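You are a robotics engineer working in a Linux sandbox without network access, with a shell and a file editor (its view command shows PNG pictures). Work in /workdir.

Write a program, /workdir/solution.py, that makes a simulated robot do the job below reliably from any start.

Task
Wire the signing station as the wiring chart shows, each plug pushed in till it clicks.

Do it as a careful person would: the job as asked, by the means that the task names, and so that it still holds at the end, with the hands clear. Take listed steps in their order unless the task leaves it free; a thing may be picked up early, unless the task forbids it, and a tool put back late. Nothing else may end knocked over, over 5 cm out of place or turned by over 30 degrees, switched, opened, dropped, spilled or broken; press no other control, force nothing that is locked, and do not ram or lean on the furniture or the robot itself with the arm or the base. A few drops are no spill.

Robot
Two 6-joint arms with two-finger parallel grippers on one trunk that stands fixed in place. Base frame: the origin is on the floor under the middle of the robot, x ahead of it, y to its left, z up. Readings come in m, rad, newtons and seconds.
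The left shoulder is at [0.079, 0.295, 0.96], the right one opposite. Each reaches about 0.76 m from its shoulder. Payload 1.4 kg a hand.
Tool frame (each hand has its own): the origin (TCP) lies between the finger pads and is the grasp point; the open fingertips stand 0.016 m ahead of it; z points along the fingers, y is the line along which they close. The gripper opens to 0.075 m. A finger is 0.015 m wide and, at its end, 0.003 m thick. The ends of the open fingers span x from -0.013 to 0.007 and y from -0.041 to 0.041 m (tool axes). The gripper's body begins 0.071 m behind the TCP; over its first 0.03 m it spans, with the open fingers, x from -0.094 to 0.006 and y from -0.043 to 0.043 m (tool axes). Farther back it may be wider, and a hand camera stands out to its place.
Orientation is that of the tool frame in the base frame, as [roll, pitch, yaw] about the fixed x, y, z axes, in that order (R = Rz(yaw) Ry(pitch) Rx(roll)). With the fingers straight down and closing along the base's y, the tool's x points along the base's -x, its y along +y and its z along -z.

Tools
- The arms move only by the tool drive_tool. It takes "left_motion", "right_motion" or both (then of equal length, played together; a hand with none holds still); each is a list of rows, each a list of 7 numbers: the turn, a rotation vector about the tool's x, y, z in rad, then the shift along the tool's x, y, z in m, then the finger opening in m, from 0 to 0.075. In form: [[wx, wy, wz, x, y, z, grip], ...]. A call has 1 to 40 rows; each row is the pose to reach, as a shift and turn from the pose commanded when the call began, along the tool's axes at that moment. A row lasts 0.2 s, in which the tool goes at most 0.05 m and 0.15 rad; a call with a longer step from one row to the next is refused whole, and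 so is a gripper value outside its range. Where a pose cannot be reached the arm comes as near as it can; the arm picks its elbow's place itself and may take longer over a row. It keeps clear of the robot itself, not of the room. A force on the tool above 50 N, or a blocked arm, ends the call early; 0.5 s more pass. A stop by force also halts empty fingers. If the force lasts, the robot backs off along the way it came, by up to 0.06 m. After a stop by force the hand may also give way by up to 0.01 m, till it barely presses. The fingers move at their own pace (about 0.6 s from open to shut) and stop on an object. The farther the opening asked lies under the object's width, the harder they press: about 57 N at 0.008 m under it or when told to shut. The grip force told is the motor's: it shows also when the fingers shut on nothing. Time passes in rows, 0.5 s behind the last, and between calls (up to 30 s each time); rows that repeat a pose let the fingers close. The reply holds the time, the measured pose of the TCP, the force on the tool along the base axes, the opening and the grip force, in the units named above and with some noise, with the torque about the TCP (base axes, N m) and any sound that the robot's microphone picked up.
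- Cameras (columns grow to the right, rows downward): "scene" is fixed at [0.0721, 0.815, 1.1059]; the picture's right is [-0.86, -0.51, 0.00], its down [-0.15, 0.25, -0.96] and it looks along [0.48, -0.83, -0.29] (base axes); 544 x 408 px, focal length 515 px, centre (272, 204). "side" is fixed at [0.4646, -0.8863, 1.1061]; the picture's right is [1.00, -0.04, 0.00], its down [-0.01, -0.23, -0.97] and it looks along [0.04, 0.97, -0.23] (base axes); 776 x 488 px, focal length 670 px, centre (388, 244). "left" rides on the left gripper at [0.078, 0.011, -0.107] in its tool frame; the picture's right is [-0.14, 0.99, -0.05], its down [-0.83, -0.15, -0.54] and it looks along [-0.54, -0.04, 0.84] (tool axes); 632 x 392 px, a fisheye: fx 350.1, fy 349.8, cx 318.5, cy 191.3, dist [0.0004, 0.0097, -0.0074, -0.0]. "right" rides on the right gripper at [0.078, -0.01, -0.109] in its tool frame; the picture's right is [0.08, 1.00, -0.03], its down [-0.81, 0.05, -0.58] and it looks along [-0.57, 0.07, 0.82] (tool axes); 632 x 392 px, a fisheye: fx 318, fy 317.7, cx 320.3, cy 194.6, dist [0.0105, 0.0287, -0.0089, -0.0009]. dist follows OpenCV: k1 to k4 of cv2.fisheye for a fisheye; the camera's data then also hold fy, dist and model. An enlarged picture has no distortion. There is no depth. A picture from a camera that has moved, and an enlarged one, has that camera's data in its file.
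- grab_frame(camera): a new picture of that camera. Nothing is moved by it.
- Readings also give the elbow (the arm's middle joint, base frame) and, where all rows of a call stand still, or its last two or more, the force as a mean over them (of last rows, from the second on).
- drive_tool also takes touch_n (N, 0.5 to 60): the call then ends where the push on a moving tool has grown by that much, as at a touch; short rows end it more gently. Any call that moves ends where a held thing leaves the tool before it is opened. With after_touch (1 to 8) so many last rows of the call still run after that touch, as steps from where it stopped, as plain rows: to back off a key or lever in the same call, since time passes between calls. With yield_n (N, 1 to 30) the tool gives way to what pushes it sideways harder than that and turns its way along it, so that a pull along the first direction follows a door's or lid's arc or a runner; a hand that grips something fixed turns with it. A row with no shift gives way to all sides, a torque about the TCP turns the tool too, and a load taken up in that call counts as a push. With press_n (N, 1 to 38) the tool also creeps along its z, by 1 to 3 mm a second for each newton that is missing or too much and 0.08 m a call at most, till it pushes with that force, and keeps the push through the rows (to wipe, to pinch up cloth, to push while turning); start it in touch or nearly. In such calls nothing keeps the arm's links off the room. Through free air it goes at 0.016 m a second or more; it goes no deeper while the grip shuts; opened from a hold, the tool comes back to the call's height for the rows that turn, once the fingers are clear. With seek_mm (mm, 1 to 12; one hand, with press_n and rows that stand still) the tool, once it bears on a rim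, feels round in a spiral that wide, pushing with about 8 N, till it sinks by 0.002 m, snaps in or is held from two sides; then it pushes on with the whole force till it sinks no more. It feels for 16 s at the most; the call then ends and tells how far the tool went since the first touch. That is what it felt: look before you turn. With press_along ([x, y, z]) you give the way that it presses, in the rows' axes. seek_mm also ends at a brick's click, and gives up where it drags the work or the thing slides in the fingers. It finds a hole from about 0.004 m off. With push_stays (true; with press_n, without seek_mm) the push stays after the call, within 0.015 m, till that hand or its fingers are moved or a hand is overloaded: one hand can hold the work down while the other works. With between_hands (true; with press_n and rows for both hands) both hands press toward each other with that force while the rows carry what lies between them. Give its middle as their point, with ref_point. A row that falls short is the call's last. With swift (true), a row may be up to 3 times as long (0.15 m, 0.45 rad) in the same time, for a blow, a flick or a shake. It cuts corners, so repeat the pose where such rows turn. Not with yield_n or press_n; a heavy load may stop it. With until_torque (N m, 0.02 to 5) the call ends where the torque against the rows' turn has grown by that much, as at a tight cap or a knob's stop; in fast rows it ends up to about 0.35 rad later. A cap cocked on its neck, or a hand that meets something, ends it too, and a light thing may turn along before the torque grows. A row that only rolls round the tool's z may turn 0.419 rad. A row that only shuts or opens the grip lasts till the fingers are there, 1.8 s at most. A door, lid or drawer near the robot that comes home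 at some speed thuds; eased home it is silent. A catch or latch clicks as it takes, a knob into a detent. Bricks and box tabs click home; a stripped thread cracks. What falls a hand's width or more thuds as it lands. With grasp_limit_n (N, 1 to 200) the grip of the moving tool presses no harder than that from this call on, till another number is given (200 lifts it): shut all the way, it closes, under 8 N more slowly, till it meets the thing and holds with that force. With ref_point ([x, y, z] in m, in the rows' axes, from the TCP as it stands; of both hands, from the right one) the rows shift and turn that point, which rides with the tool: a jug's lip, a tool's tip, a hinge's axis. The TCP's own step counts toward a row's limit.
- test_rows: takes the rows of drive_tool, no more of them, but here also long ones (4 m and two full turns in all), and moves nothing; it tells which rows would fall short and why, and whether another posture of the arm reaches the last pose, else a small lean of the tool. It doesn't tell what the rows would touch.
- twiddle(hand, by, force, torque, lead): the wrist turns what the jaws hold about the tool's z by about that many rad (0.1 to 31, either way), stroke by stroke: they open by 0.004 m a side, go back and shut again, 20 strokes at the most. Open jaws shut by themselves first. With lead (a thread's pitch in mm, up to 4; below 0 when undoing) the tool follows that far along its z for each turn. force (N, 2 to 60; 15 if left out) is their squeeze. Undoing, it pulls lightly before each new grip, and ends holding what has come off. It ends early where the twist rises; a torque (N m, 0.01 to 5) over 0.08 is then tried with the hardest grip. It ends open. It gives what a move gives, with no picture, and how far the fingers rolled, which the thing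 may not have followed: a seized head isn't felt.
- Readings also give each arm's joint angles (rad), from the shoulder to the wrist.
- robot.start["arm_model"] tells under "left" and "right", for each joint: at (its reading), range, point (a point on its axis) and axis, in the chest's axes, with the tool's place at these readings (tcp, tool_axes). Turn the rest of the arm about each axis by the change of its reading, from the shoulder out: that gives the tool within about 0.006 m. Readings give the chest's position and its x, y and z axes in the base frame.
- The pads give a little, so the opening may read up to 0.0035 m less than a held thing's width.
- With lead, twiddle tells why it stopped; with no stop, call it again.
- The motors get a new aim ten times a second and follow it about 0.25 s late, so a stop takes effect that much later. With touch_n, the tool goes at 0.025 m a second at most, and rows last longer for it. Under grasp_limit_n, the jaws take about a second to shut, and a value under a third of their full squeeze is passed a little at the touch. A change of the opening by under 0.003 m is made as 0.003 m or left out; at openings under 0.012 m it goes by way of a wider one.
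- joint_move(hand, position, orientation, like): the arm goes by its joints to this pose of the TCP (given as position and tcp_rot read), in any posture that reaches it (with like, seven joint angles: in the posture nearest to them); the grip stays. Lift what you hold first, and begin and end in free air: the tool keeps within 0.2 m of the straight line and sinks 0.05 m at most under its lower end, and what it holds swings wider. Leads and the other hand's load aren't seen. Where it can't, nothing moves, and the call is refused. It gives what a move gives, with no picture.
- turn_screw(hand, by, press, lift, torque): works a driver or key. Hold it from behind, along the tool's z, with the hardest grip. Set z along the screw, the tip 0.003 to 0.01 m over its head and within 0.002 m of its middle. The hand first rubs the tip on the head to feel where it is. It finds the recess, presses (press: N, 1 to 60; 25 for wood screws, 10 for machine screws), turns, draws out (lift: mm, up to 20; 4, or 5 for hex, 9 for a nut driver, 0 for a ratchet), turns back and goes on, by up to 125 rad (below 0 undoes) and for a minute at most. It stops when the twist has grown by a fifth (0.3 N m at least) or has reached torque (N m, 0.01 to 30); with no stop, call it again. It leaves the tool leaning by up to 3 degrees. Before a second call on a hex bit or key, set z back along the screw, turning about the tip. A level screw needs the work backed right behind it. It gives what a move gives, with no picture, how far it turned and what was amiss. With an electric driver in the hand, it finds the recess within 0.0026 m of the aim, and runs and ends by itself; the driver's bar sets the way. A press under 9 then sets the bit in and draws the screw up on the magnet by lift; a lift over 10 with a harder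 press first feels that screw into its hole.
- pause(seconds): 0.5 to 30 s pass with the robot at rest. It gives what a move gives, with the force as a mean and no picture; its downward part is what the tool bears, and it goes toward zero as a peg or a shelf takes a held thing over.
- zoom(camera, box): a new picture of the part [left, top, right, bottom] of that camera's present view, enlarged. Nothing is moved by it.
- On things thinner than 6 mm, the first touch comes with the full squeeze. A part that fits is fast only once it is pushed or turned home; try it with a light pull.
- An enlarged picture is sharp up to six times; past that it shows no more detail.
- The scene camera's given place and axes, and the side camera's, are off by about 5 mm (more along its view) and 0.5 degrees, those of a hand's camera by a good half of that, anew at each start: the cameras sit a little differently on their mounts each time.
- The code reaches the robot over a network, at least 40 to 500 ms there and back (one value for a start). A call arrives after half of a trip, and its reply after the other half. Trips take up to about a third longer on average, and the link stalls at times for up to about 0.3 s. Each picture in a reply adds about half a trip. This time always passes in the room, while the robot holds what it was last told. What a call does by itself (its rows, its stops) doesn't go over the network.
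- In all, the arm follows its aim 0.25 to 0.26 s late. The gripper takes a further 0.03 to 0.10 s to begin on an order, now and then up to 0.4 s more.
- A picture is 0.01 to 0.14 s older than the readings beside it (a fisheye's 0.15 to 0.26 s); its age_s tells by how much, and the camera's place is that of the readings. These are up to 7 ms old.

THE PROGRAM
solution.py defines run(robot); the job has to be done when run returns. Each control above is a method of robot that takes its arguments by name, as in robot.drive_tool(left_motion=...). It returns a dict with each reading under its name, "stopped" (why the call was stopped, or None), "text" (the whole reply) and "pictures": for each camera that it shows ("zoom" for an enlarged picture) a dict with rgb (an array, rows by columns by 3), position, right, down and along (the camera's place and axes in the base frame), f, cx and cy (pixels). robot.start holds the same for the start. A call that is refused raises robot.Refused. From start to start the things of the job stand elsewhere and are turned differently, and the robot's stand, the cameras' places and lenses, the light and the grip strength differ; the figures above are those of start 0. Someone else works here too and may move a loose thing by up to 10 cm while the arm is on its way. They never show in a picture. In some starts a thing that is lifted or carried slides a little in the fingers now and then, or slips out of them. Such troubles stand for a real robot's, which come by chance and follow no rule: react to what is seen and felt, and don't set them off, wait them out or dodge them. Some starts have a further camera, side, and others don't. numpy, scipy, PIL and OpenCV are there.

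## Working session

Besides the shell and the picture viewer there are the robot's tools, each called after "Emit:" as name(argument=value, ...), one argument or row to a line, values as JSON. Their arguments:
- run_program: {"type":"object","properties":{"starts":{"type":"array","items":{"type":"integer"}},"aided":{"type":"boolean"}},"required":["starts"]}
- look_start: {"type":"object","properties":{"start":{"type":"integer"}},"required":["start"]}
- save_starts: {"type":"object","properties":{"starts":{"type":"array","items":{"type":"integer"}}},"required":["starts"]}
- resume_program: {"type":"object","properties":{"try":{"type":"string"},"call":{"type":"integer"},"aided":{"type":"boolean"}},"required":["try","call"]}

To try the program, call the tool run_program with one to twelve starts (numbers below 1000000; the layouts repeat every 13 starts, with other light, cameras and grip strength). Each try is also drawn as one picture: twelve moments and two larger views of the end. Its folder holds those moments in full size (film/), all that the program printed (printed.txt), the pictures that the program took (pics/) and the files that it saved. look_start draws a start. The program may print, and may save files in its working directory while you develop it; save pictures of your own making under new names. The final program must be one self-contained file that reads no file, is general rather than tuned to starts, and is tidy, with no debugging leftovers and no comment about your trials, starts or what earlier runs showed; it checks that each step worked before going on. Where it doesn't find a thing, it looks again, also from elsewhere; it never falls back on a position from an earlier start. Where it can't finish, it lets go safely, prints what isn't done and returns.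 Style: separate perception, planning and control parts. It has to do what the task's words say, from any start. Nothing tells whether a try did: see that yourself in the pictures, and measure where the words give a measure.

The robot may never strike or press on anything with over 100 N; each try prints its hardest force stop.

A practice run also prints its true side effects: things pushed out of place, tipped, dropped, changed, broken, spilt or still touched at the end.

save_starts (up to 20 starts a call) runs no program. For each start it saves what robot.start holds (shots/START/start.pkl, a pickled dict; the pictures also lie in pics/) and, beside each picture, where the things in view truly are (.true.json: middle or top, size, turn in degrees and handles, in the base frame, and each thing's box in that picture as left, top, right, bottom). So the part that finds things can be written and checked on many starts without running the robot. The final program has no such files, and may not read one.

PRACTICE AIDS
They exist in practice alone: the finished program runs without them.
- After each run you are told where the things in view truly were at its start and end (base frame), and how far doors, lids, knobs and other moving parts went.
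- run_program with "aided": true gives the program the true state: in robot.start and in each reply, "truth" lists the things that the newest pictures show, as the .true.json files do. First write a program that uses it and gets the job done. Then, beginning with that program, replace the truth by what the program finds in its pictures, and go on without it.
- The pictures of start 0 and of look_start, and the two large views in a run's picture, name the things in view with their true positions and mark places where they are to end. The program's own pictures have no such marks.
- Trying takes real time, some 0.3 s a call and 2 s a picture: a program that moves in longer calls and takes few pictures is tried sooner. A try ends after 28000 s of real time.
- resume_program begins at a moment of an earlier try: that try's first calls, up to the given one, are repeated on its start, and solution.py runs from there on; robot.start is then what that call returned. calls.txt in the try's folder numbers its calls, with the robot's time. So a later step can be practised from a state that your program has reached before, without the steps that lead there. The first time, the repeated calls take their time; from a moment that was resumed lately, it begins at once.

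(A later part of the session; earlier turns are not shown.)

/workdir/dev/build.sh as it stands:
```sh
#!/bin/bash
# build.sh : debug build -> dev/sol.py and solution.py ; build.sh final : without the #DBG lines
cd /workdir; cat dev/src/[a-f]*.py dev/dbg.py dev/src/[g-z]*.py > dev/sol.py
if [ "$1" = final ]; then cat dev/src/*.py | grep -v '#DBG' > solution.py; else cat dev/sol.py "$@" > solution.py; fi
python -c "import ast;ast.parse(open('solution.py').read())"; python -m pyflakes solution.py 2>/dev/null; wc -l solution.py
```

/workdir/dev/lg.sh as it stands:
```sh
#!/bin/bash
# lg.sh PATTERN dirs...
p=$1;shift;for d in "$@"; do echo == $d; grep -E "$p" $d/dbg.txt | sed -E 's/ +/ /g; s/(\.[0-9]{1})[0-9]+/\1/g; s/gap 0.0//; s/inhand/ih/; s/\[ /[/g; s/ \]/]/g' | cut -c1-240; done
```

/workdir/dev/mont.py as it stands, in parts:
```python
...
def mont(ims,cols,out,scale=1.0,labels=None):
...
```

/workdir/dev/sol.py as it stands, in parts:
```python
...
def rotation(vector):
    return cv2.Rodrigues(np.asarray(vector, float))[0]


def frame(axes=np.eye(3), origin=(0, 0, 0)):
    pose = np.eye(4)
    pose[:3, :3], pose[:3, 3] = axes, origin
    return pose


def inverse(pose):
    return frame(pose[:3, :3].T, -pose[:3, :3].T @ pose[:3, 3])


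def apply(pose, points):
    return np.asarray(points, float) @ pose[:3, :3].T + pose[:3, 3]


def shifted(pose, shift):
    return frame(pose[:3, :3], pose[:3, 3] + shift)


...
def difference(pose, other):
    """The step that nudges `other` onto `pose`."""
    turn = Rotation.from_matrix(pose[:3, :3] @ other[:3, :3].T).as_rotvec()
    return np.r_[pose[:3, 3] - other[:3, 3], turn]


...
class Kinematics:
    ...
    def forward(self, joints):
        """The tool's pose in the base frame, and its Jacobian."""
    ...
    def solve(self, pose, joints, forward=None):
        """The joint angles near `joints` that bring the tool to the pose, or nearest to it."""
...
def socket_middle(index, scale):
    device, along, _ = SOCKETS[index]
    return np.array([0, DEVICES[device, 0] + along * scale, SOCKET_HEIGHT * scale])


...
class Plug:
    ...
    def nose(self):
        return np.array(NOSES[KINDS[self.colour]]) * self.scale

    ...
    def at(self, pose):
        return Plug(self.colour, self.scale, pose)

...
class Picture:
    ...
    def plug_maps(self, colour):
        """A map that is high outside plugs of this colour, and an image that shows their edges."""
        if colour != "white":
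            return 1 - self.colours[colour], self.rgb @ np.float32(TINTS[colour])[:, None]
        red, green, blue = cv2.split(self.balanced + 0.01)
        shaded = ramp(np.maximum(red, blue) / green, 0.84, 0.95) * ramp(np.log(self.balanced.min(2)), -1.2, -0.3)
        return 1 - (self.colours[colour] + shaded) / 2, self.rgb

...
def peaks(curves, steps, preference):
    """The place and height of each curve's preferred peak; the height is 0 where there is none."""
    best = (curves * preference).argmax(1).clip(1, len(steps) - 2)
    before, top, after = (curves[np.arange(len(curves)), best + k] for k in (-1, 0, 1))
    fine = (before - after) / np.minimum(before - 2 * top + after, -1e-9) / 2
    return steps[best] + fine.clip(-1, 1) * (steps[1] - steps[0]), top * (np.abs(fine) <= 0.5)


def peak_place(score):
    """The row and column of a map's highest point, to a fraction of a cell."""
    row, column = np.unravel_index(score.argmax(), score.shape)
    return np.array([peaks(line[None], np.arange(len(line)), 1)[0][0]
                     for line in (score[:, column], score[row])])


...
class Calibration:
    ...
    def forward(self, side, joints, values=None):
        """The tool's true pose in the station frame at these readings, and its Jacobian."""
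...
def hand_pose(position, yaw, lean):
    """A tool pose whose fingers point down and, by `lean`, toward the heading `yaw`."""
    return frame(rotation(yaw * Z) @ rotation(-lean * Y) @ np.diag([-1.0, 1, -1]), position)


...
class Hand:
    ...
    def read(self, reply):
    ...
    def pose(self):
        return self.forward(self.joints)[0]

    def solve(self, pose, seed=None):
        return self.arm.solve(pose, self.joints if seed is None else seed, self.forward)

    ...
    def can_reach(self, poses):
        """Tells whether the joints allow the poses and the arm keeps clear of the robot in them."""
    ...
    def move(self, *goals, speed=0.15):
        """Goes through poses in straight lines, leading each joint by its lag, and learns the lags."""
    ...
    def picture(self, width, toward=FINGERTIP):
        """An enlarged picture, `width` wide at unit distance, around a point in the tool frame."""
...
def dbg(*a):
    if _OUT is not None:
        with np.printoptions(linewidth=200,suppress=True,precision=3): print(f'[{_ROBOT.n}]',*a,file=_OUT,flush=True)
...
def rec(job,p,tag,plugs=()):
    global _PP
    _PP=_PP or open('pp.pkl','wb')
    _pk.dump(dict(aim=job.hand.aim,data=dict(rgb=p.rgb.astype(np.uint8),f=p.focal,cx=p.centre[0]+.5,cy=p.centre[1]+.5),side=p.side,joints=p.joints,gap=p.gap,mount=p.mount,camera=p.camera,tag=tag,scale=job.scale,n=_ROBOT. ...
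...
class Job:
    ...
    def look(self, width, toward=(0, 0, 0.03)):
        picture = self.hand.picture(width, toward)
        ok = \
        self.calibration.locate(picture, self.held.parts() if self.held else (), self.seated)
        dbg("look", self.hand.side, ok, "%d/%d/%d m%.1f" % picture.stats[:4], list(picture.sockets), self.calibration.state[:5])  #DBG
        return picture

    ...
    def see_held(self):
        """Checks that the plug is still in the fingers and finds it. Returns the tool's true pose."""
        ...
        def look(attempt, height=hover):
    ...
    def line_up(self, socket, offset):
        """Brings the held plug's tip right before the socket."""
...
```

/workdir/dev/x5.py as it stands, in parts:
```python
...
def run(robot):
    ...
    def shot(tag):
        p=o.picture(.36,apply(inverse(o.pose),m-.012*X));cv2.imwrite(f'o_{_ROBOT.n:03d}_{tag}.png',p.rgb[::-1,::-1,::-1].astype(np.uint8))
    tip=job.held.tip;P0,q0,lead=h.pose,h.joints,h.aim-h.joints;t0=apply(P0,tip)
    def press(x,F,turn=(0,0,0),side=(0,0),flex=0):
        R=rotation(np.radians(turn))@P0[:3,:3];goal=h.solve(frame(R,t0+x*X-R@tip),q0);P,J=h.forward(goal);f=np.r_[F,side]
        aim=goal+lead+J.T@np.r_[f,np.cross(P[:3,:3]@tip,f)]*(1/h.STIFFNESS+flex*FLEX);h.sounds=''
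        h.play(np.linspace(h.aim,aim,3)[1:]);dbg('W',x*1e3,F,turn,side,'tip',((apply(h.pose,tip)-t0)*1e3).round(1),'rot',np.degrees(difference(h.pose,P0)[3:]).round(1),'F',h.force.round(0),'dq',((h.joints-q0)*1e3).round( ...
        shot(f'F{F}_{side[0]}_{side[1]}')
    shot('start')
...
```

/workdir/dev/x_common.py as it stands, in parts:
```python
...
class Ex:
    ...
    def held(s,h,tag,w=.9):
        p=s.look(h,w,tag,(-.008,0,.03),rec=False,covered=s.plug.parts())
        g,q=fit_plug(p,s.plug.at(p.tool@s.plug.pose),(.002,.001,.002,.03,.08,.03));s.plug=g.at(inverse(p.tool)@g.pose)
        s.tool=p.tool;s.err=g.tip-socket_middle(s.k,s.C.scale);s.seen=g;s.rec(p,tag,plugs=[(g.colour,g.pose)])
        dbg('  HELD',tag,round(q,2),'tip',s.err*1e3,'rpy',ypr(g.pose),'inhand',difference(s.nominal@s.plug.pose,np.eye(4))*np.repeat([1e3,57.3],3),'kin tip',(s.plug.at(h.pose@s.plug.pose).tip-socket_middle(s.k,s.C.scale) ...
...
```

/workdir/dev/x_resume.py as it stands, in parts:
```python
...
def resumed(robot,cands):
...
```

```bash
cd /workdir && dev/lg.sh ' W ' runs/017_start7; cat dev/mont.py; python - <<'E'
import sys,glob,cv2;sys.path.insert(0,'dev')
from mont import mont
import numpy as np
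F=sorted(glob.glob('runs/017_start7/o_*.png'));mont([(255*(cv2.imread(f)/255.)**.6).astype(np.uint8) for f in F],5,'v/a.png',.45,[f[18:-4] for f in F])
E
```

```text
== runs/017_start7
[4] W 0.0 1 (0, 0, 0) (0, 0) tip [2.3 -0.2 1.3] rot [0. -0.1 -0.] F [-4. -3. -1.] dq [-3. 5. -14. 7. -0. -2.] gq [0. 0. 0. 0. 0. 0.] 
[6] W 3.0 2 (0, 0, 0) (0, 0) tip [3.6 -0.6 1.4] rot [-0.4 0.2 0.1] F [-4. -1. 0.] dq [-4. 18. -43. 30. 0. -7.] gq [-4. 12. -22. 10. -1. -3.] 
[8] W 6.0 4 (0, 0, 0) (0, 0) tip [4.8 -1.2 1.6] rot [-0.6 0.5 0.1] F [-7. -2. 2.] dq [-6. 28. -64. 46. 0. -9.] gq [-7. 24. -45. 20. -3. -7.] 
[10] W 8.0 7 (0, 0, 0) (0, 0) tip [6.6 -2.6 1.9] rot [-0.8 0.5 -0.1] F [-12. -5. 2.] dq [-10. 34. -77. 56. 2. -11.] gq [-9. 32. -61. 26. -4. -9.] 
[12] W 10.0 10 (0, 0, 0) (0, 0) tip [7.9 -3.6 2.5] rot [-1.2 0.7 -0.2] F [-16. -4. 1.] dq [-11. 45. -103. 77. 6. -11.] gq [-12. 40. -77. 34. -5. -11.] 
[14] W 13.0 13 (0, 0, 0) (0, 0) tip [9.6 -4.8 3.] rot [-1.3 0.9 -0.3] F [-20. -5. 1.] dq [-15. 53. -124. 93. 4. -12.] gq [-15. 53. -102. 45. -6. -15.] 
[16] W 15.0 16 (0, 0, 0) (0, 0) tip [10.8 -5.9 3.3] rot [-1.4 1. -0.5] F [-23. -6. 3.] dq [-18. 58. -134. 100. 5. -12.] gq [-18. 62. -119. 52. -7. -17.] 
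[18] W 15.0 16 (0, 0, 0) (0, -3) tip [10.2 -5.5 2.2] rot [-1.4 1.2 -0.4] F [-21. -6. 5.] dq [-17. 62. -139. 105. 2. -12.] gq [-18. 62. -119. 52. -7. -17.] 
[20] W 15.0 16 (0, 0, 0) (0, -6) tip [9.7 -5.4 0.9] rot [-1.4 1.5 -0.4] F [-22. -5. 8.] dq [-18. 66. -144. 109. -1. -13.] gq [-18. 62. -119. 52. -7. -17.] 
[22] W 15.0 16 (0, 0, 0) (0, 0) tip [11. -5.5 3.2] rot [-1.4 1.1 -0.5] F [-21. -5. 4.] dq [-18. 63. -145. 108. 3. -13.] gq [-18. 62. -119. 52. -7. -17.] 
[24] W 15.0 16 (0, 0, 0) (0, 3) tip [11.8 -5.7 4.4] rot [-1.4 1. -0.5] F [-19. -3. 2.] dq [-18. 61. -146. 108. 4. -13.] gq [-18. 62. -119. 52. -7. -17.] 
[26] W 15.0 16 (0, 0, 0) (0, 0) tip [11.3 -5.5 3.6] rot [-1.4 1.1 -0.5] F [-16. -0. 3.] dq [-18. 63. -147. 109. 4. -12.] gq [-18. 62. -119. 52. -7. -17.] 
[28] W 15.0 16 (0, 0, 0) (3, 0) tip [11.8 -4.2 3.9] rot [-1.1 0.9 -0.4] F [-19. -6. 2.] dq [-18. 62. -145. 103. 0. -13.] gq [-18. 62. -119. 52. -7. -17.] 
[30] W 15.0 16 (0, 0, 0) (-3, 0) tip [12. -7.2 2.9] rot [-1.4 1.2 -0.6] F [-17. 1. 3.] dq [-21. 64. -146. 109. 2. -13.] gq [-18. 62. -119. 52. -7. -17.] 
[32] W 15.0 16 (0, 0, 0) (0, 0) tip [12. -5.4 3.4] rot [-1.2 1. -0.5] F [-18. -2. 2.] dq [-19. 63. -146. 106. 1. -12.] gq [-18. 62. -119. 52. -7. -17.] 
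[34] W 13.0 12 (0, 0, 0) (0, 0) tip [10.8 -4.2 2.9] rot [-1.2 1.2 -0.3] F [-14. -2. 4.] dq [-17. 65. -148. 109. -2. -13.] gq [-15. 53. -102. 45. -6. -15.] 
[36] W 13.0 8 (0, 0, 0) (0, 0) tip [9.7 -2.9 2.4] rot [-1.1 1.4 -0.1] F [-10. -1. 6.] dq [-16. 66. -151. 112. -6. -12.] gq [-15. 53. -102. 45. -6. -15.] 
[38] W 13.0 4 (0, 0, 0) (0, 0) tip [8.5 -1.5 2.] rot [-1. 1.6 0.] F [-3. 3. 7.] dq [-13. 68. -154. 115. -8. -12.] gq [-15. 53. -102. 45. -6. -15.] 
[40] W 13.0 1 (0, 0, 0) (0, 0) tip [7.4 -0.5 1.1] rot [-0.9 1.8 0.2] F [-4. -1. 6.] dq [-12. 69. -153. 116. -12. -12.] gq [-15. 53. -102. 45. -6. -15.] 
import cv2,numpy as np,sys
def mont(ims,cols,out,scale=1.0,labels=None):
    ims=[cv2.imread(i) if isinstance(i,str) else i for i in ims]
    ims=[cv2.resize(i,None,fx=scale,fy=scale,interpolation=cv2.INTER_AREA if scale<1 else cv2.INTER_CUBIC) for i in ims]
    h=max(i.shape[0] for i in ims);w=max(i.shape[1] for i in ims)
    rows=(len(ims)+cols-1)//cols
    M=np.zeros((rows*h,cols*w,3),np.uint8)
    for k,i in enumerate(ims):
        i=i.copy()
        if labels: cv2.putText(i,str(labels[k]),(4,16),0,0.55,(0,255,255),2)
        M[k//cols*h:k//cols*h+i.shape[0],k%cols*w:k%cols*w+i.shape[1]]=i
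    cv2.imwrite(out,M)
if __name__=='__main__':
    import os
    mont(sys.argv[4:],int(sys.argv[2]),sys.argv[1],float(sys.argv[3]),[os.path.basename(a)[:-4] for a in sys.argv[4:]])
```

View /workdir/v/a.png

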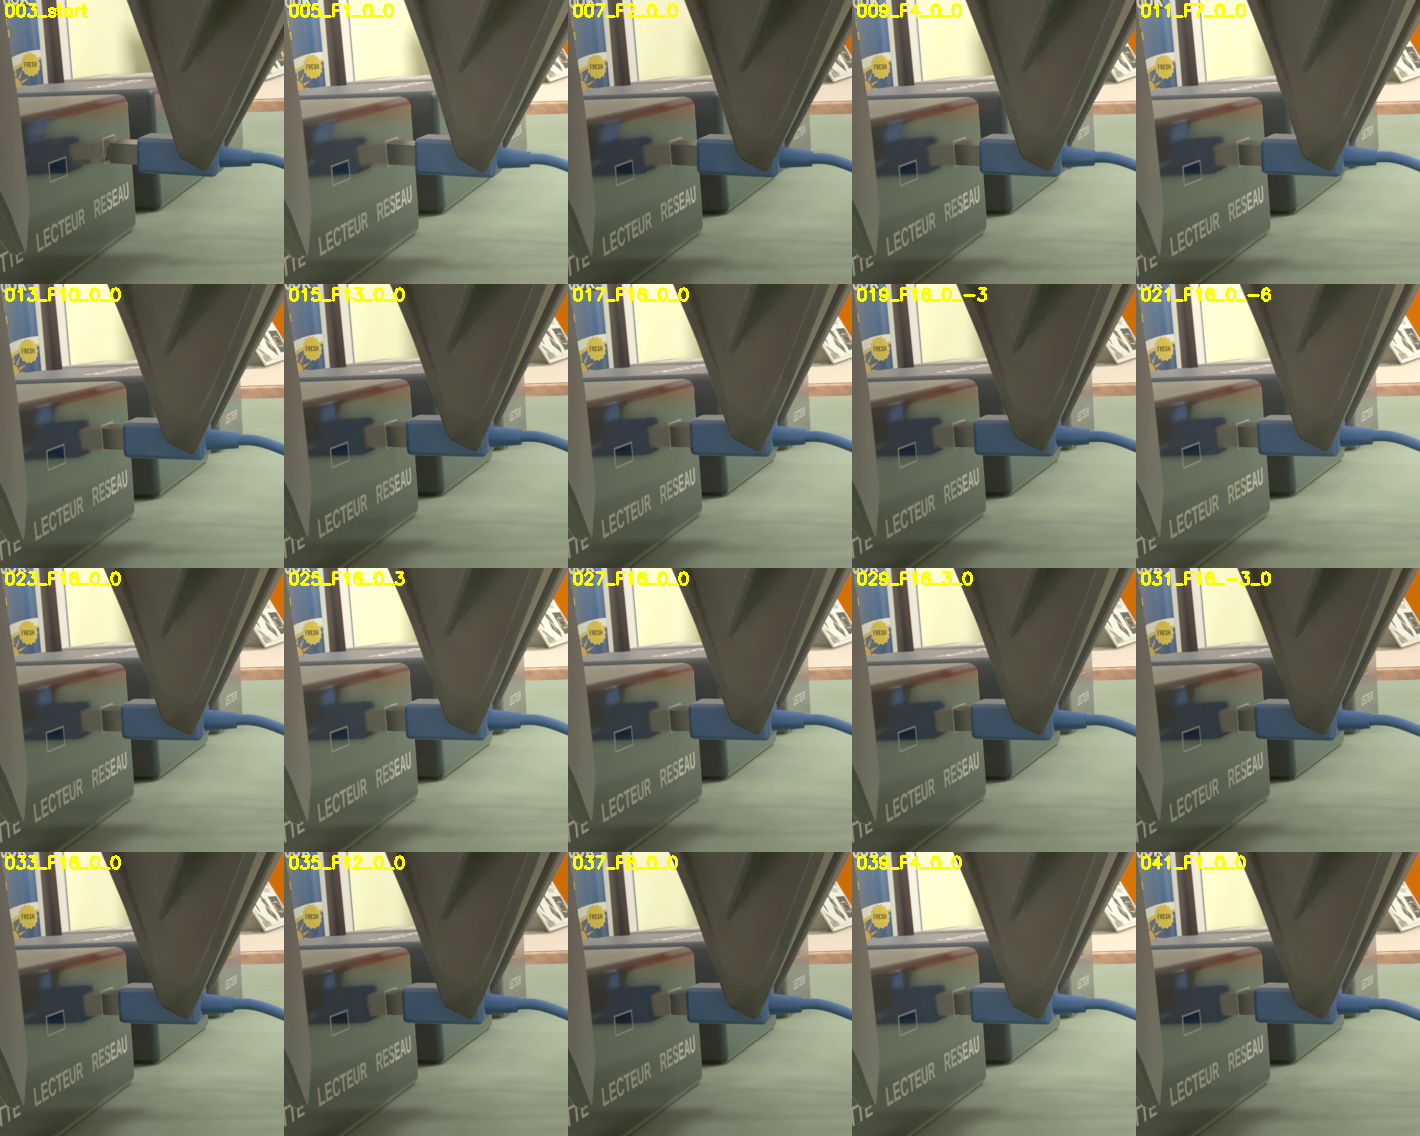

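```bash
cd /workdir && cat > dev/tr.py <<'E'
import sys,glob,cv2;sys.path.insert(0,'dev')
from sw import *
F=sorted(glob.glob(sys.argv[1]+'/o_*.png'));I=[cv2.imread(f).astype(np.float32) for f in F]
boxes=[list(map(int,b.split(','))) for b in sys.argv[3:]];k=float(sys.argv[2])
def tr(i,b):
    x,y,u,v=b;s=cv2.matchTemplate(i,I[0][y:v,x:u],cv2.TM_CCOEFF_NORMED);s=s[max(y-40,0):y+40,max(x-100,0):x+30];return peak_place(s)[::-1]+(max(x-100,0)-x,max(y-40,0)-y)
for f,i in zip(F,I):
    r=tr(i,boxes[0]);print(f[18:-4].ljust(16),*[(-(tr(i,b)-r)/k).round(1) for b in boxes[1:]])
E
python dev/tr.py runs/017_start7 5.4 70,430,290,580 490,315,570,380 400,100,560,250
python - <<'E'
import sys,glob,cv2;sys.path.insert(0,'/workdir/dev')
from mont import mont
import numpy as np
F=sorted(glob.glob('/workdir/runs/017_start7/o_*.png'));F=[F[i] for i in (0,2,4,7,15,19)];mont([(255*(cv2.imread(f)[250:430,140:600]/255.)**.55).astype(np.uint8) for f in F],2,'/workdir/v/a.png',1.6,[f[27:-4] for f in F])
E
```

```text
003_start        [-0. -0.] [-0. -0.]
005_F1_0_0       [1.7 1. ] [2.3 0.4]
007_F2_0_0       [2.6 1.3] [3.  1.3]
009_F4_0_0       [3.  1.6] [3.8 1.3]
011_F7_0_0       [4.  1.8] [ 5.7 -0.2]
013_F10_0_0      [4.7 2.2] [ 6.9 -0.5]
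015_F13_0_0      [4.9 2.7] [ 7.7 -0.8]
017_F16_0_0      [3.  2.9] [ 7.9 -0.6]
019_F16_0_-3     [3. 3.] [ 8.2 -0.9]
021_F16_0_-6     [0.7 3.2] [ 8.7 -1.7]
023_F16_0_0      [0.8 3.2] [ 8.7 -1.7]
025_F16_0_3      [0.8 3.2] [ 8.4 -0.8]
027_F16_0_0      [0.8 3.2] [ 8.8 -1.5]
029_F16_3_0      [0.8 3.1] [10.1 -2.5]
031_F16_-3_0     [0.8 3.1] [10.3 -2.7]
033_F16_0_0      [0.8 3.1] [10.1 -2.1]
035_F12_0_0      [0.9 3.1] [10.3 -2.4]
037_F8_0_0       [0.9 3.1] [10.5 -2.8]
039_F4_0_0       [0.9 3. ] [10.5 -2.9]
041_F1_0_0       [0.9 3. ] [10.5 -2.9]
```

View /workdir/v/a.png

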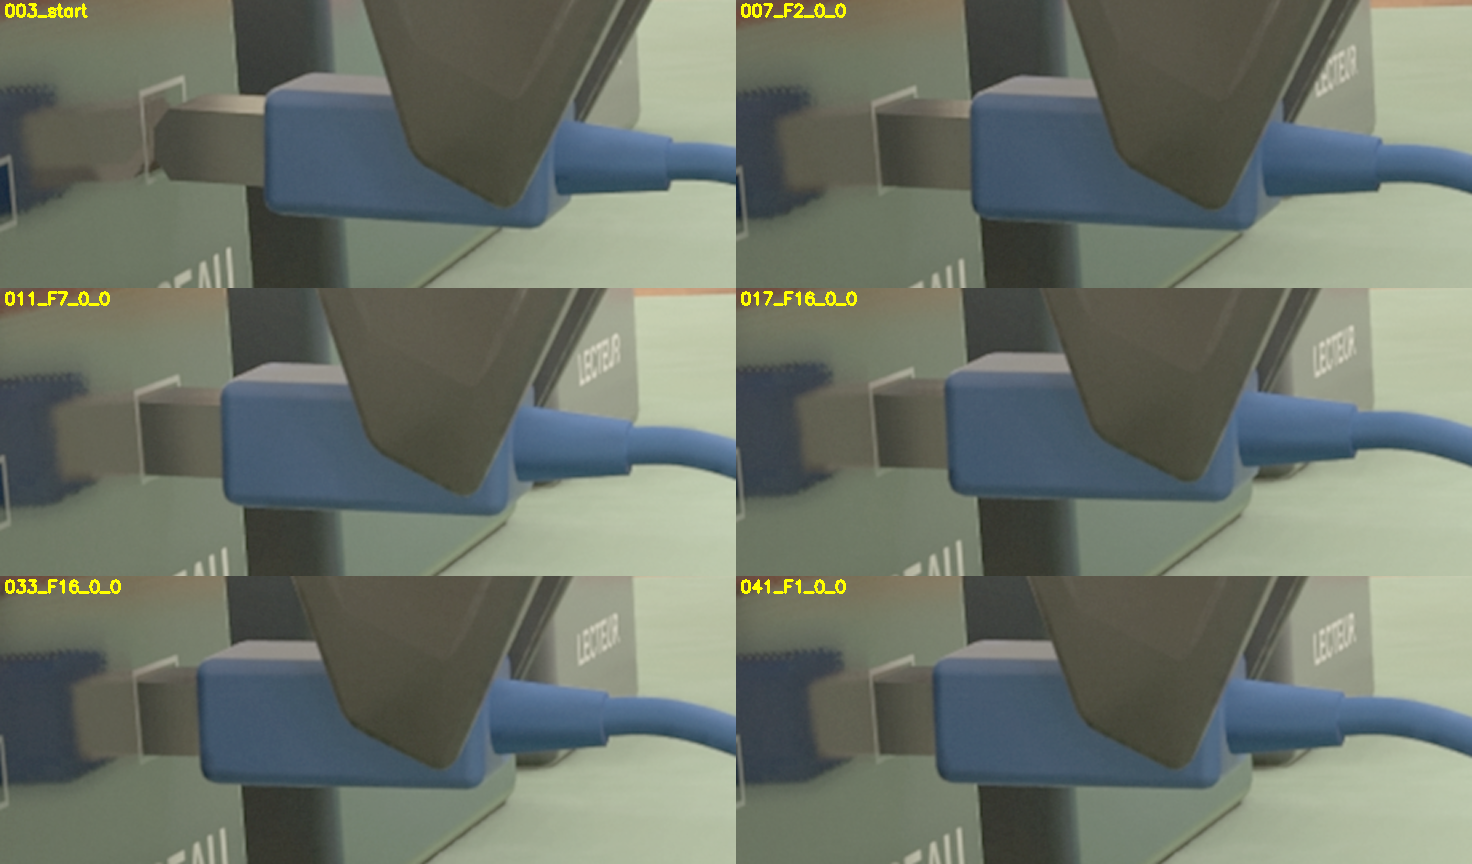

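```bash
cd /workdir && python - <<'E'
s=open('dev/x5.py').read()
s=s[:s.index("        shot(f'F{F}")]+'''        if pic: shot(f'F{F}_{x*1e3:.0f}');rec(job,job.look(1.8),'load',[job.held.at(h.pose@job.held.pose)])
        return 'snap' in h.sounds
    shot('start');rec(job,job.look(1.8),'load',[job.held.at(h.pose@job.held.pose)])
    for x,F in((0,1),(.001,3),(0,6),(0,9),(0,12),(0,15),(0,18)): press(x,F)
    for x in range(1,20):
        if press(x/1e3,18,pic=x%3==0): break
    for F in (12,6,0): press(x/1e3,F)
'''
s=s.replace('flex=0):','flex=0,pic=True):');open('dev/x5.py','w').write(s)
E
dev/build.sh dev/x_resume.py dev/x5.py
```

```text
1434 solution.py
```

Emit:
resume_program(
  try="012_start7",
  call=45,
)

```text
start 7: the program ran to its end; ended at 140 s after 65 calls; force stops 0; side effects: sd blue lead a is still touched; picture: runs/018_start7/film.png
truly, at the start (base frame, m): white lead middle [0.323, 0.366, 0.747]; white plug middle [0.341, 0.181, 0.75], turned -114.0 degrees; white plug middle [0.484, 0.414, 0.75], turned -152.0 degrees; yellow lead middle [0.356, 0.306, 0.747]; yellow plug middle [0.397, 0.238, 0.75], turned -105.0 degrees; yellow plug middle [0.448, 0.327, 0.75], turned -108.0 degrees; red lead middle [0.306, -0.072, 0.747]; red plug middle [0.402, 0.119, 0.75], turned -61.0 degrees; red plug middle [0.409, -0.155, 0.75], turned -42.0 degrees; blue lead middle [0.351, 0.027, 0.748]; blue plug middle [0.443, 0.038, 0.751], turned -122.0 degrees; blue plug middle [0.385, -0.058, 0.751], turned -120.0 degrees
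truly, at the end (base frame, m): white lead middle [0.323, 0.366, 0.747]; white plug middle [0.341, 0.181, 0.75], turned -114.0 degrees; white plug middle [0.484, 0.414, 0.75], turned -152.0 degrees; yellow lead middle [0.356, 0.306, 0.747]; yellow plug middle [0.397, 0.238, 0.75], turned -105.0 degrees; yellow plug middle [0.448, 0.327, 0.75], turned -108.0 degrees; red lead middle [0.306, -0.072, 0.747]; red plug middle [0.402, 0.119, 0.75], turned -61.0 degrees; red plug middle [0.409, -0.155, 0.75], turned -42.0 degrees; blue lead middle [0.408, 0.014, 0.759]; blue plug middle [0.513, 0.062, 0.782], turned -85.0 degrees; blue plug middle [0.414, -0.093, 0.751], turned -143.0 degrees; wiring chart middle [0.788, 0.188, 0.899], turned -84.0 degrees; cream cleaner middle [0.744, -0.236, 0.852], turned 148.0 degrees
```

```bash
cd /workdir && dev/lg.sh ' W ' runs/018_start7 | sed 's/(0, 0, 0) (0, 0)//; s/\. / /g'; cat > dev/om.py <<'E'
import sys,glob,cv2;sys.path.insert(0,'/workdir/dev')
from mont import mont
import numpy as np
F=sorted(glob.glob(sys.argv[1]+'/o_*.png'));x,y,u,v=map(int,sys.argv[2].split(','));mont([(255*(cv2.imread(f)[y:v,x:u]/255.)**.55).astype(np.uint8) for f in F],3,'/workdir/v/a.png',1,[f[18:-4] for f in F])
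E
python dev/om.py runs/018_start7 140,270,600,410
```

```text
== runs/018_start7
[5] W 0.0 1  tip [2.2 -0 1.3] rot [0 -0 0.] F [-4 -3 -0.] dq [-3 6 -17 9 -1 -3.] gq [-0 0 -1 1 -0 -0.] 
[8] W 1.0 3  tip [3.7 -0.9 1.4] rot [-0.1 -0.2 -0.1] F [-8 -4 0.] dq [-5 9 -23 12 2 -3.] gq [-2 4 -9 5 -1 -1.] 
[11] W 0.0 6  tip [5.1 -1.6 1.9] rot [-0.1 -0.3 -0.2] F [-6 -1 1.] dq [-7 11 -28 14 4 -4.] gq [-1 1 -2 2 0 0.] 
[14] W 0.0 9  tip [6.4 -2.3 2.6] rot [-0.1 -0.6 -0.4] F [-10 -2 -1.] dq [-9 10 -27 9 7 -4.] gq [-1 1 -2 2 1 1.] 
[17] W 0.0 12  tip [8 -3.2 2.8] rot [-0 -0.8 -0.5] F [-13 -3 -1.] dq [-11 11 -27 5 9 -4.] gq [-1 1 -2 2 1 1.] 
[20] W 0.0 15  tip [10.6 -3.7 3.3] rot [0.1 -1.2 -0.8] F [-15 -2 -1.] dq [-14 11 -27 -4 13 -3.] gq [-1 1 -2 2 2 1.] 
[23] W 0.0 18  tip [11.4 -4.5 3.7] rot [0.1 -1.3 -0.8] F [-19 -3 -1.] dq [-16 10 -25 -7 15 -4.] gq [-2 0 -2 1 3 1.] 
[26] W 1.0 18  tip [11.1 -4.2 3.6] rot [0.1 -1.3 -0.8] F [-18 -4 -0.] dq [-16 10 -24 -7 16 -4.] gq [-3 4 -9 4 4 -0.] 
[27] W 2.0 18  tip [11.2 -4.4 3.5] rot [0.1 -1.3 -0.8] F [-19 -5 -0.] dq [-16 10 -24 -7 15 -4.] gq [-5 8 -16 7 3 -1.] 
[28] W 3.0 18  tip [11.2 -4.4 3.5] rot [0.1 -1.3 -0.8] F [-20 -5 -1.] dq [-16 10 -24 -7 15 -4.] gq [-6 12 -24 10 3 -2.] 
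[31] W 4.0 18  tip [11.1 -4.1 3.2] rot [0.1 -1.1 -0.8] F [-22 -6 0.] dq [-17 14 -34 1 14 -4.] gq [-7 15 -31 13 3 -3.] 
[32] W 5.0 18  tip [11.2 -4.1 3.2] rot [0.1 -1.1 -0.8] F [-23 -7 0.] dq [-17 14 -34 1 14 -4.] gq [-9 19 -39 17 2 -5.] 
[33] W 6.0 18  tip [11.2 -4.3 3.2] rot [-0 -0.9 -0.8] F [-22 -6 -0.] dq [-17 18 -43 10 14 -3.] gq [-10 23 -46 20 2 -6.] 
[36] W 7.0 18  tip [11 -4.3 3.1] rot [-0.4 -0.5 -0.8] F [-23 -7 1.] dq [-17 28 -65 31 16 -4.] gq [-11 27 -54 23 2 -7.] 
[37] W 8.0 18  tip [11.1 -4.3 3.] rot [-0.4 -0.4 -0.8] F [-24 -6 1.] dq [-18 31 -71 37 14 -4.] gq [-13 31 -62 26 2 -8.] 
[38] W 9.0 18  tip [11.2 -4.3 3.1] rot [-0.5 -0.2 -0.8] F [-24 -6 1.] dq [-18 35 -81 46 14 -3.] gq [-14 35 -70 30 1 -9.] 
[41] W 10.0 18  tip [11 -4.2 3.] rot [-0.6 -0 -0.9] F [-25 -7 2.] dq [-19 39 -90 54 13 -2.] gq [-15 39 -78 33 1 -10.] 
[42] W 11.0 18  tip [11.1 -4.2 3.] rot [-0.7 0.1 -0.9] F [-24 -7 1.] dq [-19 42 -98 61 13 -2.] gq [-17 43 -86 37 1 -12.] 
[43] W 12.0 18  tip [11.3 -4.1 2.8] rot [-0.7 0.2 -0.9] F [-25 -7 2.] dq [-19 47 -107 68 12 -2.] gq [-18 48 -94 40 0 -13.] 
[46] W 13.0 18  tip [11.2 -4.1 2.7] rot [-0.7 0.3 -0.8] F [-24 -6 1.] dq [-19 47 -106 68 12 -3.] gq [-19 52 -103 44 0 -14.] 
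[47] W 14.0 18  tip [11.2 -4.1 2.7] rot [-0.7 0.4 -0.8] F [-26 -6 2.] dq [-20 50 -114 74 11 -2.] gq [-21 56 -111 47 -0 -15.] 
[48] W 15.0 18  tip [11.3 -4.2 2.7] rot [-0.8 0.6 -0.8] F [-25 -5 1.] dq [-21 54 -123 83 9 -4.] gq [-22 61 -120 51 -1 -16.] 
[51] W 16.0 18  tip [11.3 -4 2.6] rot [-0.8 0.8 -0.7] F [-26 -5 2.] dq [-21 57 -131 89 7 -4.] gq [-23 65 -129 55 -1 -18.] 
[52] W 17.0 18  tip [11.2 -4 2.5] rot [-0.9 1 -0.7] F [-26 -7 2.] dq [-22 62 -141 98 7 -5.] gq [-25 70 -137 59 -1 -19.] 
[53] W 18.0 18  tip [11.4 -4 2.5] rot [-1 1.3 -0.7] F [-25 -7 2.] dq [-23 70 -159 114 3 -6.] gq [-26 74 -146 63 -2 -20.] 
[56] W 19.0 18  tip [11.2 -3.9 2.4] rot [-1.1 1.4 -0.6] F [-26 -7 3.] dq [-23 74 -167 120 3 -6.] gq [-27 79 -156 67 -2 -21.] 
[57] W 19.0 12  tip [9.3 -1.9 2.] rot [-1 1.8 -0.4] F [-17 -4 3.] dq [-20 76 -172 127 -1 -5.] gq [-27 79 -156 67 -2 -21.] 
[60] W 19.0 6  tip [7.3 0.2 0.9] rot [-1 2.1 0.] F [-12 -3 6.] dq [-17 78 -175 131 -6 -7.] gq [-27 79 -156 67 -2 -21.] 
[63] W 19.0 0  tip [5.5 2.2 -0.2] rot [-0.8 2.5 0.4] F [-6 -2 7.] dq [-14 81 -178 134 -14 -10.] gq [-28 79 -156 66 -2 -21.] 
```

View /workdir/v/a.png

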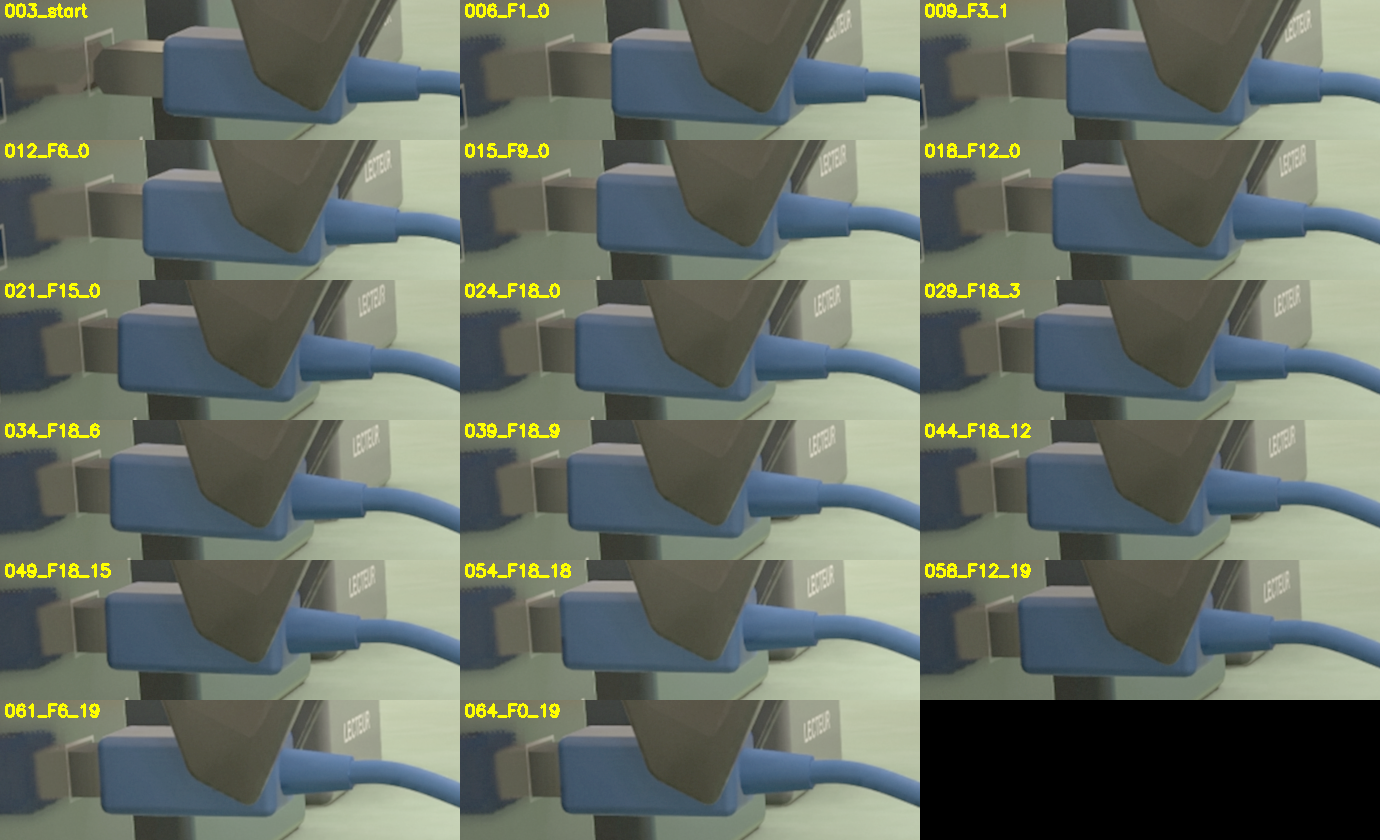

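```bash
cd /workdir && cat > dev/x5.py <<'E'
class Rig:
    def __init__(s,robot):
        job=s.job=resumed(robot,[('012_start7',45),('012_start0',39),('012_start7',264),('012_start3',346),('012_start3',115)]);h=s.h=job.hand
        o=s.o=[x for x in job.hands if x is not h][0];k=min(range(8),key=lambda k:abs(socket_middle(k,job.scale)[1]-h.pose[1,3]));m=s.m=socket_middle(k,job.scale);s.k=k
        for yaw,lean in ((1.3,.75),(1.2,.65),(1.1,.55)):
            V=hand_pose((-0.075,m[1]+o.sign*.15,0.055),-o.sign*yaw,lean)
            if o.can_reach([V]): break
        o.move(shifted(V,.12*Z),V);s.base();s.shot('start')
    def base(s):
        h=s.h;s.tip=s.job.held.tip;s.P0,s.q0,s.lead=h.pose,h.joints,h.aim-h.joints;s.t0=apply(s.P0,s.tip)
    def shot(s,tag):
        p=s.o.picture(.36,apply(inverse(s.o.pose),s.m-.012*X));cv2.imwrite(f'o_{_ROBOT.n:03d}_{tag}.png',p.rgb[::-1,::-1,::-1].astype(np.uint8))
        t=p.plug_maps(s.job.held.colour)[1][::-1,::-1,0][335:360,215:400].mean(0);d=ndimage.gaussian_filter1d(t,1.5,order=1);return (peaks(d[None],np.arange(len(d)),1)[0][0]+215-226)/5.8
    def aim(s,x,F,turn=(0,0,0),side=(0,0)):
        h=s.h;R=rotation(np.radians(turn))@s.P0[:3,:3];goal=h.solve(frame(R,s.t0+x*X/1e3-R@s.tip),s.q0);P,J=h.forward(goal);f=np.r_[F,side]
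        return goal+s.lead+J.T@np.r_[f,np.cross(P[:3,:3]@s.tip,f)]/h.STIFFNESS
    def play(s,aims,tag):
        h=s.h;h.sounds='';h.play(aims);g=s.shot('x')
        dbg('W',tag,'gap %.1f'%g,'tip',((apply(h.pose,s.tip)-s.t0)*1e3).round(1),'rot',np.degrees(difference(h.pose,s.P0)[3:]).round(1),h.sounds);return 'snap' in h.sounds
    def press(s,*a,**k): return s.play(np.linspace(s.h.aim,s.aim(*a,**k),3)[1:],str(a)+str(k or ''))
E
cat > dev/x6.py <<'E'
@_wrap
def run(robot):
    r=Rig(robot)
    for x,F in((0,1),(1,3),(3,9),(6,15),(9,17)): r.press(x,F)
    for a in (1.5,3,4.5,6,3,0,-2,-4,-6,-3,0): r.press(11,17,(0,0,a))
    for a in (2,4,6,3,0,-2,-4,-6,-3,0): r.press(11,17,(a,0,0))
    for a in (3,6,3,0,-3,-6,-3,0): r.press(11,17,(0,a,0))
E
dev/build.sh dev/x_resume.py dev/x5.py dev/x6.py
```

```text
1438 solution.py
```

Emit:
resume_program(
  try="012_start7",
  call=45,
)

```text
start 7: the program ran to its end; ended at 147 s after 71 calls; force stops 0; side effects: sd blue lead a is still touched; picture: runs/019_start7/film.png
truly, at the start (base frame, m): white lead middle [0.323, 0.366, 0.747]; white plug middle [0.341, 0.181, 0.75], turned -114.0 degrees; white plug middle [0.484, 0.414, 0.75], turned -152.0 degrees; yellow lead middle [0.356, 0.306, 0.747]; yellow plug middle [0.397, 0.238, 0.75], turned -105.0 degrees; yellow plug middle [0.448, 0.327, 0.75], turned -108.0 degrees; red lead middle [0.306, -0.072, 0.747]; red plug middle [0.402, 0.119, 0.75], turned -61.0 degrees; red plug middle [0.409, -0.155, 0.75], turned -42.0 degrees; blue lead middle [0.351, 0.027, 0.748]; blue plug middle [0.443, 0.038, 0.751], turned -122.0 degrees; blue plug middle [0.385, -0.058, 0.751], turned -120.0 degrees
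truly, at the end (base frame, m): white lead middle [0.323, 0.366, 0.747]; white plug middle [0.341, 0.181, 0.75], turned -114.0 degrees; white plug middle [0.484, 0.414, 0.75], turned -152.0 degrees; yellow lead middle [0.356, 0.306, 0.747]; yellow plug middle [0.397, 0.238, 0.75], turned -105.0 degrees; yellow plug middle [0.448, 0.327, 0.75], turned -108.0 degrees; red lead middle [0.306, -0.072, 0.747]; red plug middle [0.402, 0.119, 0.75], turned -61.0 degrees; red plug middle [0.409, -0.155, 0.75], turned -42.0 degrees; blue lead middle [0.413, 0.015, 0.761]; blue plug middle [0.518, 0.062, 0.783], turned -84.0 degrees; blue plug middle [0.415, -0.092, 0.751], turned -146.0 degrees; wiring chart middle [0.788, 0.188, 0.899], turned -84.0 degrees; cream cleaner middle [0.744, -0.236, 0.852], turned 148.0 degrees
```

```bash
cd /workdir && dev/lg.sh ' W ' runs/019_start7 | sed 's/^[^W]*W//; s/\. / /g; s/, /,/g'
```

```text
== runs/019_start7
 (0,1) gap 11.1 tip [2.2 -0.1 1.3] rot [-0 -0 0.] 
 (1,3) gap 10.4 tip [3.7 -0.9 1.4] rot [-0 -0.2 -0.2] 
 (3,9) gap 8.7 tip [7.2 -3.1 2.8] rot [-0.3 -0.3 -0.4] 
 (6,15) gap 6.3 tip [11.5 -4.9 3.6] rot [-0.6 -0.4 -0.8] 
 (9,17) gap 6.3 tip [12.2 -5.9 3.9] rot [-0.7 -0.3 -0.9] 
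 (11,17,(0,0,1.5)) gap 6.2 tip [12.6 -6 3.9] rot [-0.8 -0.1 -0.5] 
 (11,17,(0,0,3)) gap 6.2 tip [12.8 -5.5 3.9] rot [-0.9 -0.1 0.2] 
 (11,17,(0,0,4.5)) gap 6.3 tip [13.3 -5.8 4.] rot [-1.1 0.3 1.7] 
 (11,17,(0,0,6)) gap 6.4 tip [13.7 -5.5 4.1] rot [-1.2 0.3 3.1] 
 (11,17,(0,0,3)) gap 6.4 tip [13 -5.3 3.4] rot [-1.2 0.4 3.1] 
 (11,17,(0,0,0)) gap 5.5 tip [13.2 -5.5 3.4] rot [-0.2 0.6 0.6] 
 (11,17,(0,0,-2)) gap 4.7 tip [13.4 -5.5 3.4] rot [0.2 1 -1.1] 
 (11,17,(0,0,-4)) gap 4.1 tip [13.6 -5.5 3.5] rot [0.2 1.2 -3.2] 
 (11,17,(0,0,-6)) gap 3.7 tip [13.6 -5.8 3.3] rot [0.2 1.2 -5.] 
 (11,17,(0,0,-3)) gap 3.7 tip [14.6 -5.2 4.] rot [-0.1 1 -4.] 
 (11,17,(0,0,0)) gap 3.7 tip [15 -5.5 4.2] rot [-0.4 0.4 -2.4] 
 (11,17,(2,0,0)) gap 3.8 tip [15.4 -6 4.3] rot [-0.1 -0.2 -1.6] 
 (11,17,(4,0,0)) gap 3.9 tip [15.7 -6.2 4.4] rot [0.9 -0.8 -1.1] 
 (11,17,(6,0,0)) gap 4.0 tip [15.9 -6 4.5] rot [1.9 -1.1 -0.4] 
 (11,17,(3,0,0)) gap 4.1 tip [14.8 -6.1 4.] rot [1.6 -0.6 -0.2] 
 (11,17,(0,0,0)) gap 4.0 tip [14.6 -5.7 3.7] rot [0.7 0.7 -0.2] 
 (11,17,(-2,0,0)) gap 3.9 tip [14.4 -5.5 3.8] rot [-0.5 1.3 -0.3] 
 (11,17,(-4,0,0)) gap 3.9 tip [14.1 -5.2 3.8] rot [-1.5 1.8 -0.6] 
 (11,17,(-6,0,0)) gap 3.9 tip [13.9 -5 3.9] rot [-2.9 2.3 -0.7] 
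 (11,17,(-3,0,0)) gap 3.7 tip [15.4 -5 4.5] rot [-2.6 1.3 -0.6] 
 (11,17,(0,0,0)) gap 3.7 tip [15.8 -5.4 4.7] rot [-1.7 0.3 -0.6] 
 (11,17,(0,3,0)) gap 0.2 tip [18.7 -5.9 4.2] rot [-1.4 1.3 -0.7] snap
 (11,17,(0,6,0)) gap 28.0 tip [19.1 -6 3.9] rot [-1.5 3.7 -0.5] 
 (11,17,(0,3,0))  tip [19.6 -5.4 4.2] rot [-0.7 2.6 -0.5] 
 (11,17,(0,0,0)) gap 0.1 tip [19.2 -5.2 4.5] rot [0.1 0.6 -0.5] 
 (11,17,(0,-3,0)) gap 0.2 tip [18.7 -4.9 5.4] rot [0.3 -1.7 -0.4] 
 (11,17,(0,-6,0)) gap 0.2 tip [18.5 -4.6 6.4] rot [0.4 -4.6 -0.4] 
 (11,17,(0,-3,0)) gap 0.2 tip [18.3 -5.2 6.] rot [0 -3.9 -0.5] 
 (11,17,(0,0,0)) gap 0.1 tip [18.7 -5.7 6.] rot [-1.4 -1.9 -0.6] 
```

```bash
cd /workdir && cat > dev/x6.py <<'E'
@_wrap
def run(robot):
    r=Rig(robot);job=r.job
    def cycle(x,F,a,k,n=8):
        t=(k+np.arange(1,n+1)/n)*2*np.pi
        return r.play([r.aim(x,F,(a[0]*np.sin(.62*u),a[1]*np.cos(u*a[3]),a[2]*np.sin(u))) for u in t]+[r.aim(x,F)],str((x,F,a)))
    L=job.held.nose[0]*1e3
    for F,a in ((15,(3,3,4,1)),(15,(0,0,5,1)),(15,(0,4,0,1)),(10,(3,3,4,1)),(15,(3,3,4,1.4)),(19,(2,2,2.5,1))):
        for x,f in((0,1),(1,3),(3,9),(6,F)): r.press(x,f)
        for k in range(8):
            if cycle(L,F,a,k): break
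        r.press(L,0)
        for k,f in enumerate((-2,-4,-6,-8,-10,-12,-14,-16)):
            cycle(L/2,f,(2,2,3,1),k)
            if (apply(r.h.pose,r.tip)-r.t0)[0]<-.006: break
        else: return
        r.press(-8,0);job.see_held();job.line_up(r.k,np.zeros(3));r.base()
E
dev/build.sh dev/x_resume.py dev/x5.py dev/x6.py
```

```text
1448 solution.py
```

Emit:
resume_program(
  try="012_start7",
  call=45,
)

```text
start 7: the program ran to its end; ended at 130 s after 37 calls; force stops 0; side effects: sd blue lead a is still touched; picture: runs/020_start7/film.png
truly, at the start (base frame, m): white lead middle [0.323, 0.366, 0.747]; white plug middle [0.341, 0.181, 0.75], turned -114.0 degrees; white plug middle [0.484, 0.414, 0.75], turned -152.0 degrees; yellow lead middle [0.356, 0.306, 0.747]; yellow plug middle [0.397, 0.238, 0.75], turned -105.0 degrees; yellow plug middle [0.448, 0.327, 0.75], turned -108.0 degrees; red lead middle [0.306, -0.072, 0.747]; red plug middle [0.402, 0.119, 0.75], turned -61.0 degrees; red plug middle [0.409, -0.155, 0.75], turned -42.0 degrees; blue lead middle [0.351, 0.027, 0.748]; blue plug middle [0.443, 0.038, 0.751], turned -122.0 degrees; blue plug middle [0.385, -0.058, 0.751], turned -120.0 degrees
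truly, at the end (base frame, m): white lead middle [0.323, 0.366, 0.747]; white plug middle [0.341, 0.181, 0.75], turned -114.0 degrees; white plug middle [0.484, 0.414, 0.75], turned -152.0 degrees; yellow lead middle [0.356, 0.306, 0.747]; yellow plug middle [0.397, 0.238, 0.75], turned -105.0 degrees; yellow plug middle [0.448, 0.327, 0.75], turned -108.0 degrees; red lead middle [0.306, -0.072, 0.747]; red plug middle [0.402, 0.119, 0.75], turned -61.0 degrees; red plug middle [0.409, -0.155, 0.75], turned -42.0 degrees; blue lead middle [0.411, 0.015, 0.759]; blue plug middle [0.515, 0.062, 0.782], turned -85.0 degrees; blue plug middle [0.415, -0.093, 0.751], turned -146.0 degrees; wiring chart middle [0.788, 0.188, 0.899], turned -84.0 degrees; cream cleaner middle [0.744, -0.236, 0.852], turned 148.0 degrees
```

```bash
cd /workdir && cat > dev/w2.py <<'E'
import sys,re
for d in sys.argv[1:]:
    o='';last='';H=''
    for l in open(d+'/dbg.txt'):
        if 'HELD' in l: H=re.sub(r'(\.\d)\d+',r'\1',re.sub(' +',' ',l))[:120].split('kin')[0]
        elif ' W ' in l:
            if H: print(o);print(H);o=H=''
            m=re.search(r'W (.*) gap (\S+) tip \[\s*(\S+)',l);t=m[1].replace(' ','').replace('np.float64','');t=re.sub(r'\(?\(?-?[\d.]+\)?,','F',t,1)[:-1]
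            o+=(' '+t+':' if t!=last else '')+' '+m[2]+('!' if 'snap' in l else '');last=t
    print(o)
E
python dev/w2.py runs/020_start7
```

```text
 F1: 11.3 F3: 10.1 F9: 8.6 F15: 6.1 F15,(3,3,4,1): 4.0 4.2 4.0 0.5! F0: 0.7 F-2,(2,2,3,1): 1.1 F-4,(2,2,3,1): 1.2 F-6,(2,2,3,1): 1.3 F-8,(2,2,3,1): 1.7 F-10,(2,2,3,1): 2.0 F-12,(2,2,3,1): 2.6 F-14,(2,2,3,1): 3.1 F-16,(2,2,3,1): 3.9/workdir/dev/w2.py:8: DeprecationWarning: 'count' is passed as positional argument
  m=re.search(r'W (.*) gap (\S+) tip \[\s*(\S+)',l);t=m[1].replace(' ','').replace('np.float64','');t=re.sub(r'\(?\(?-?[\d.]+\)?,','F',t,1)[:-1]
```

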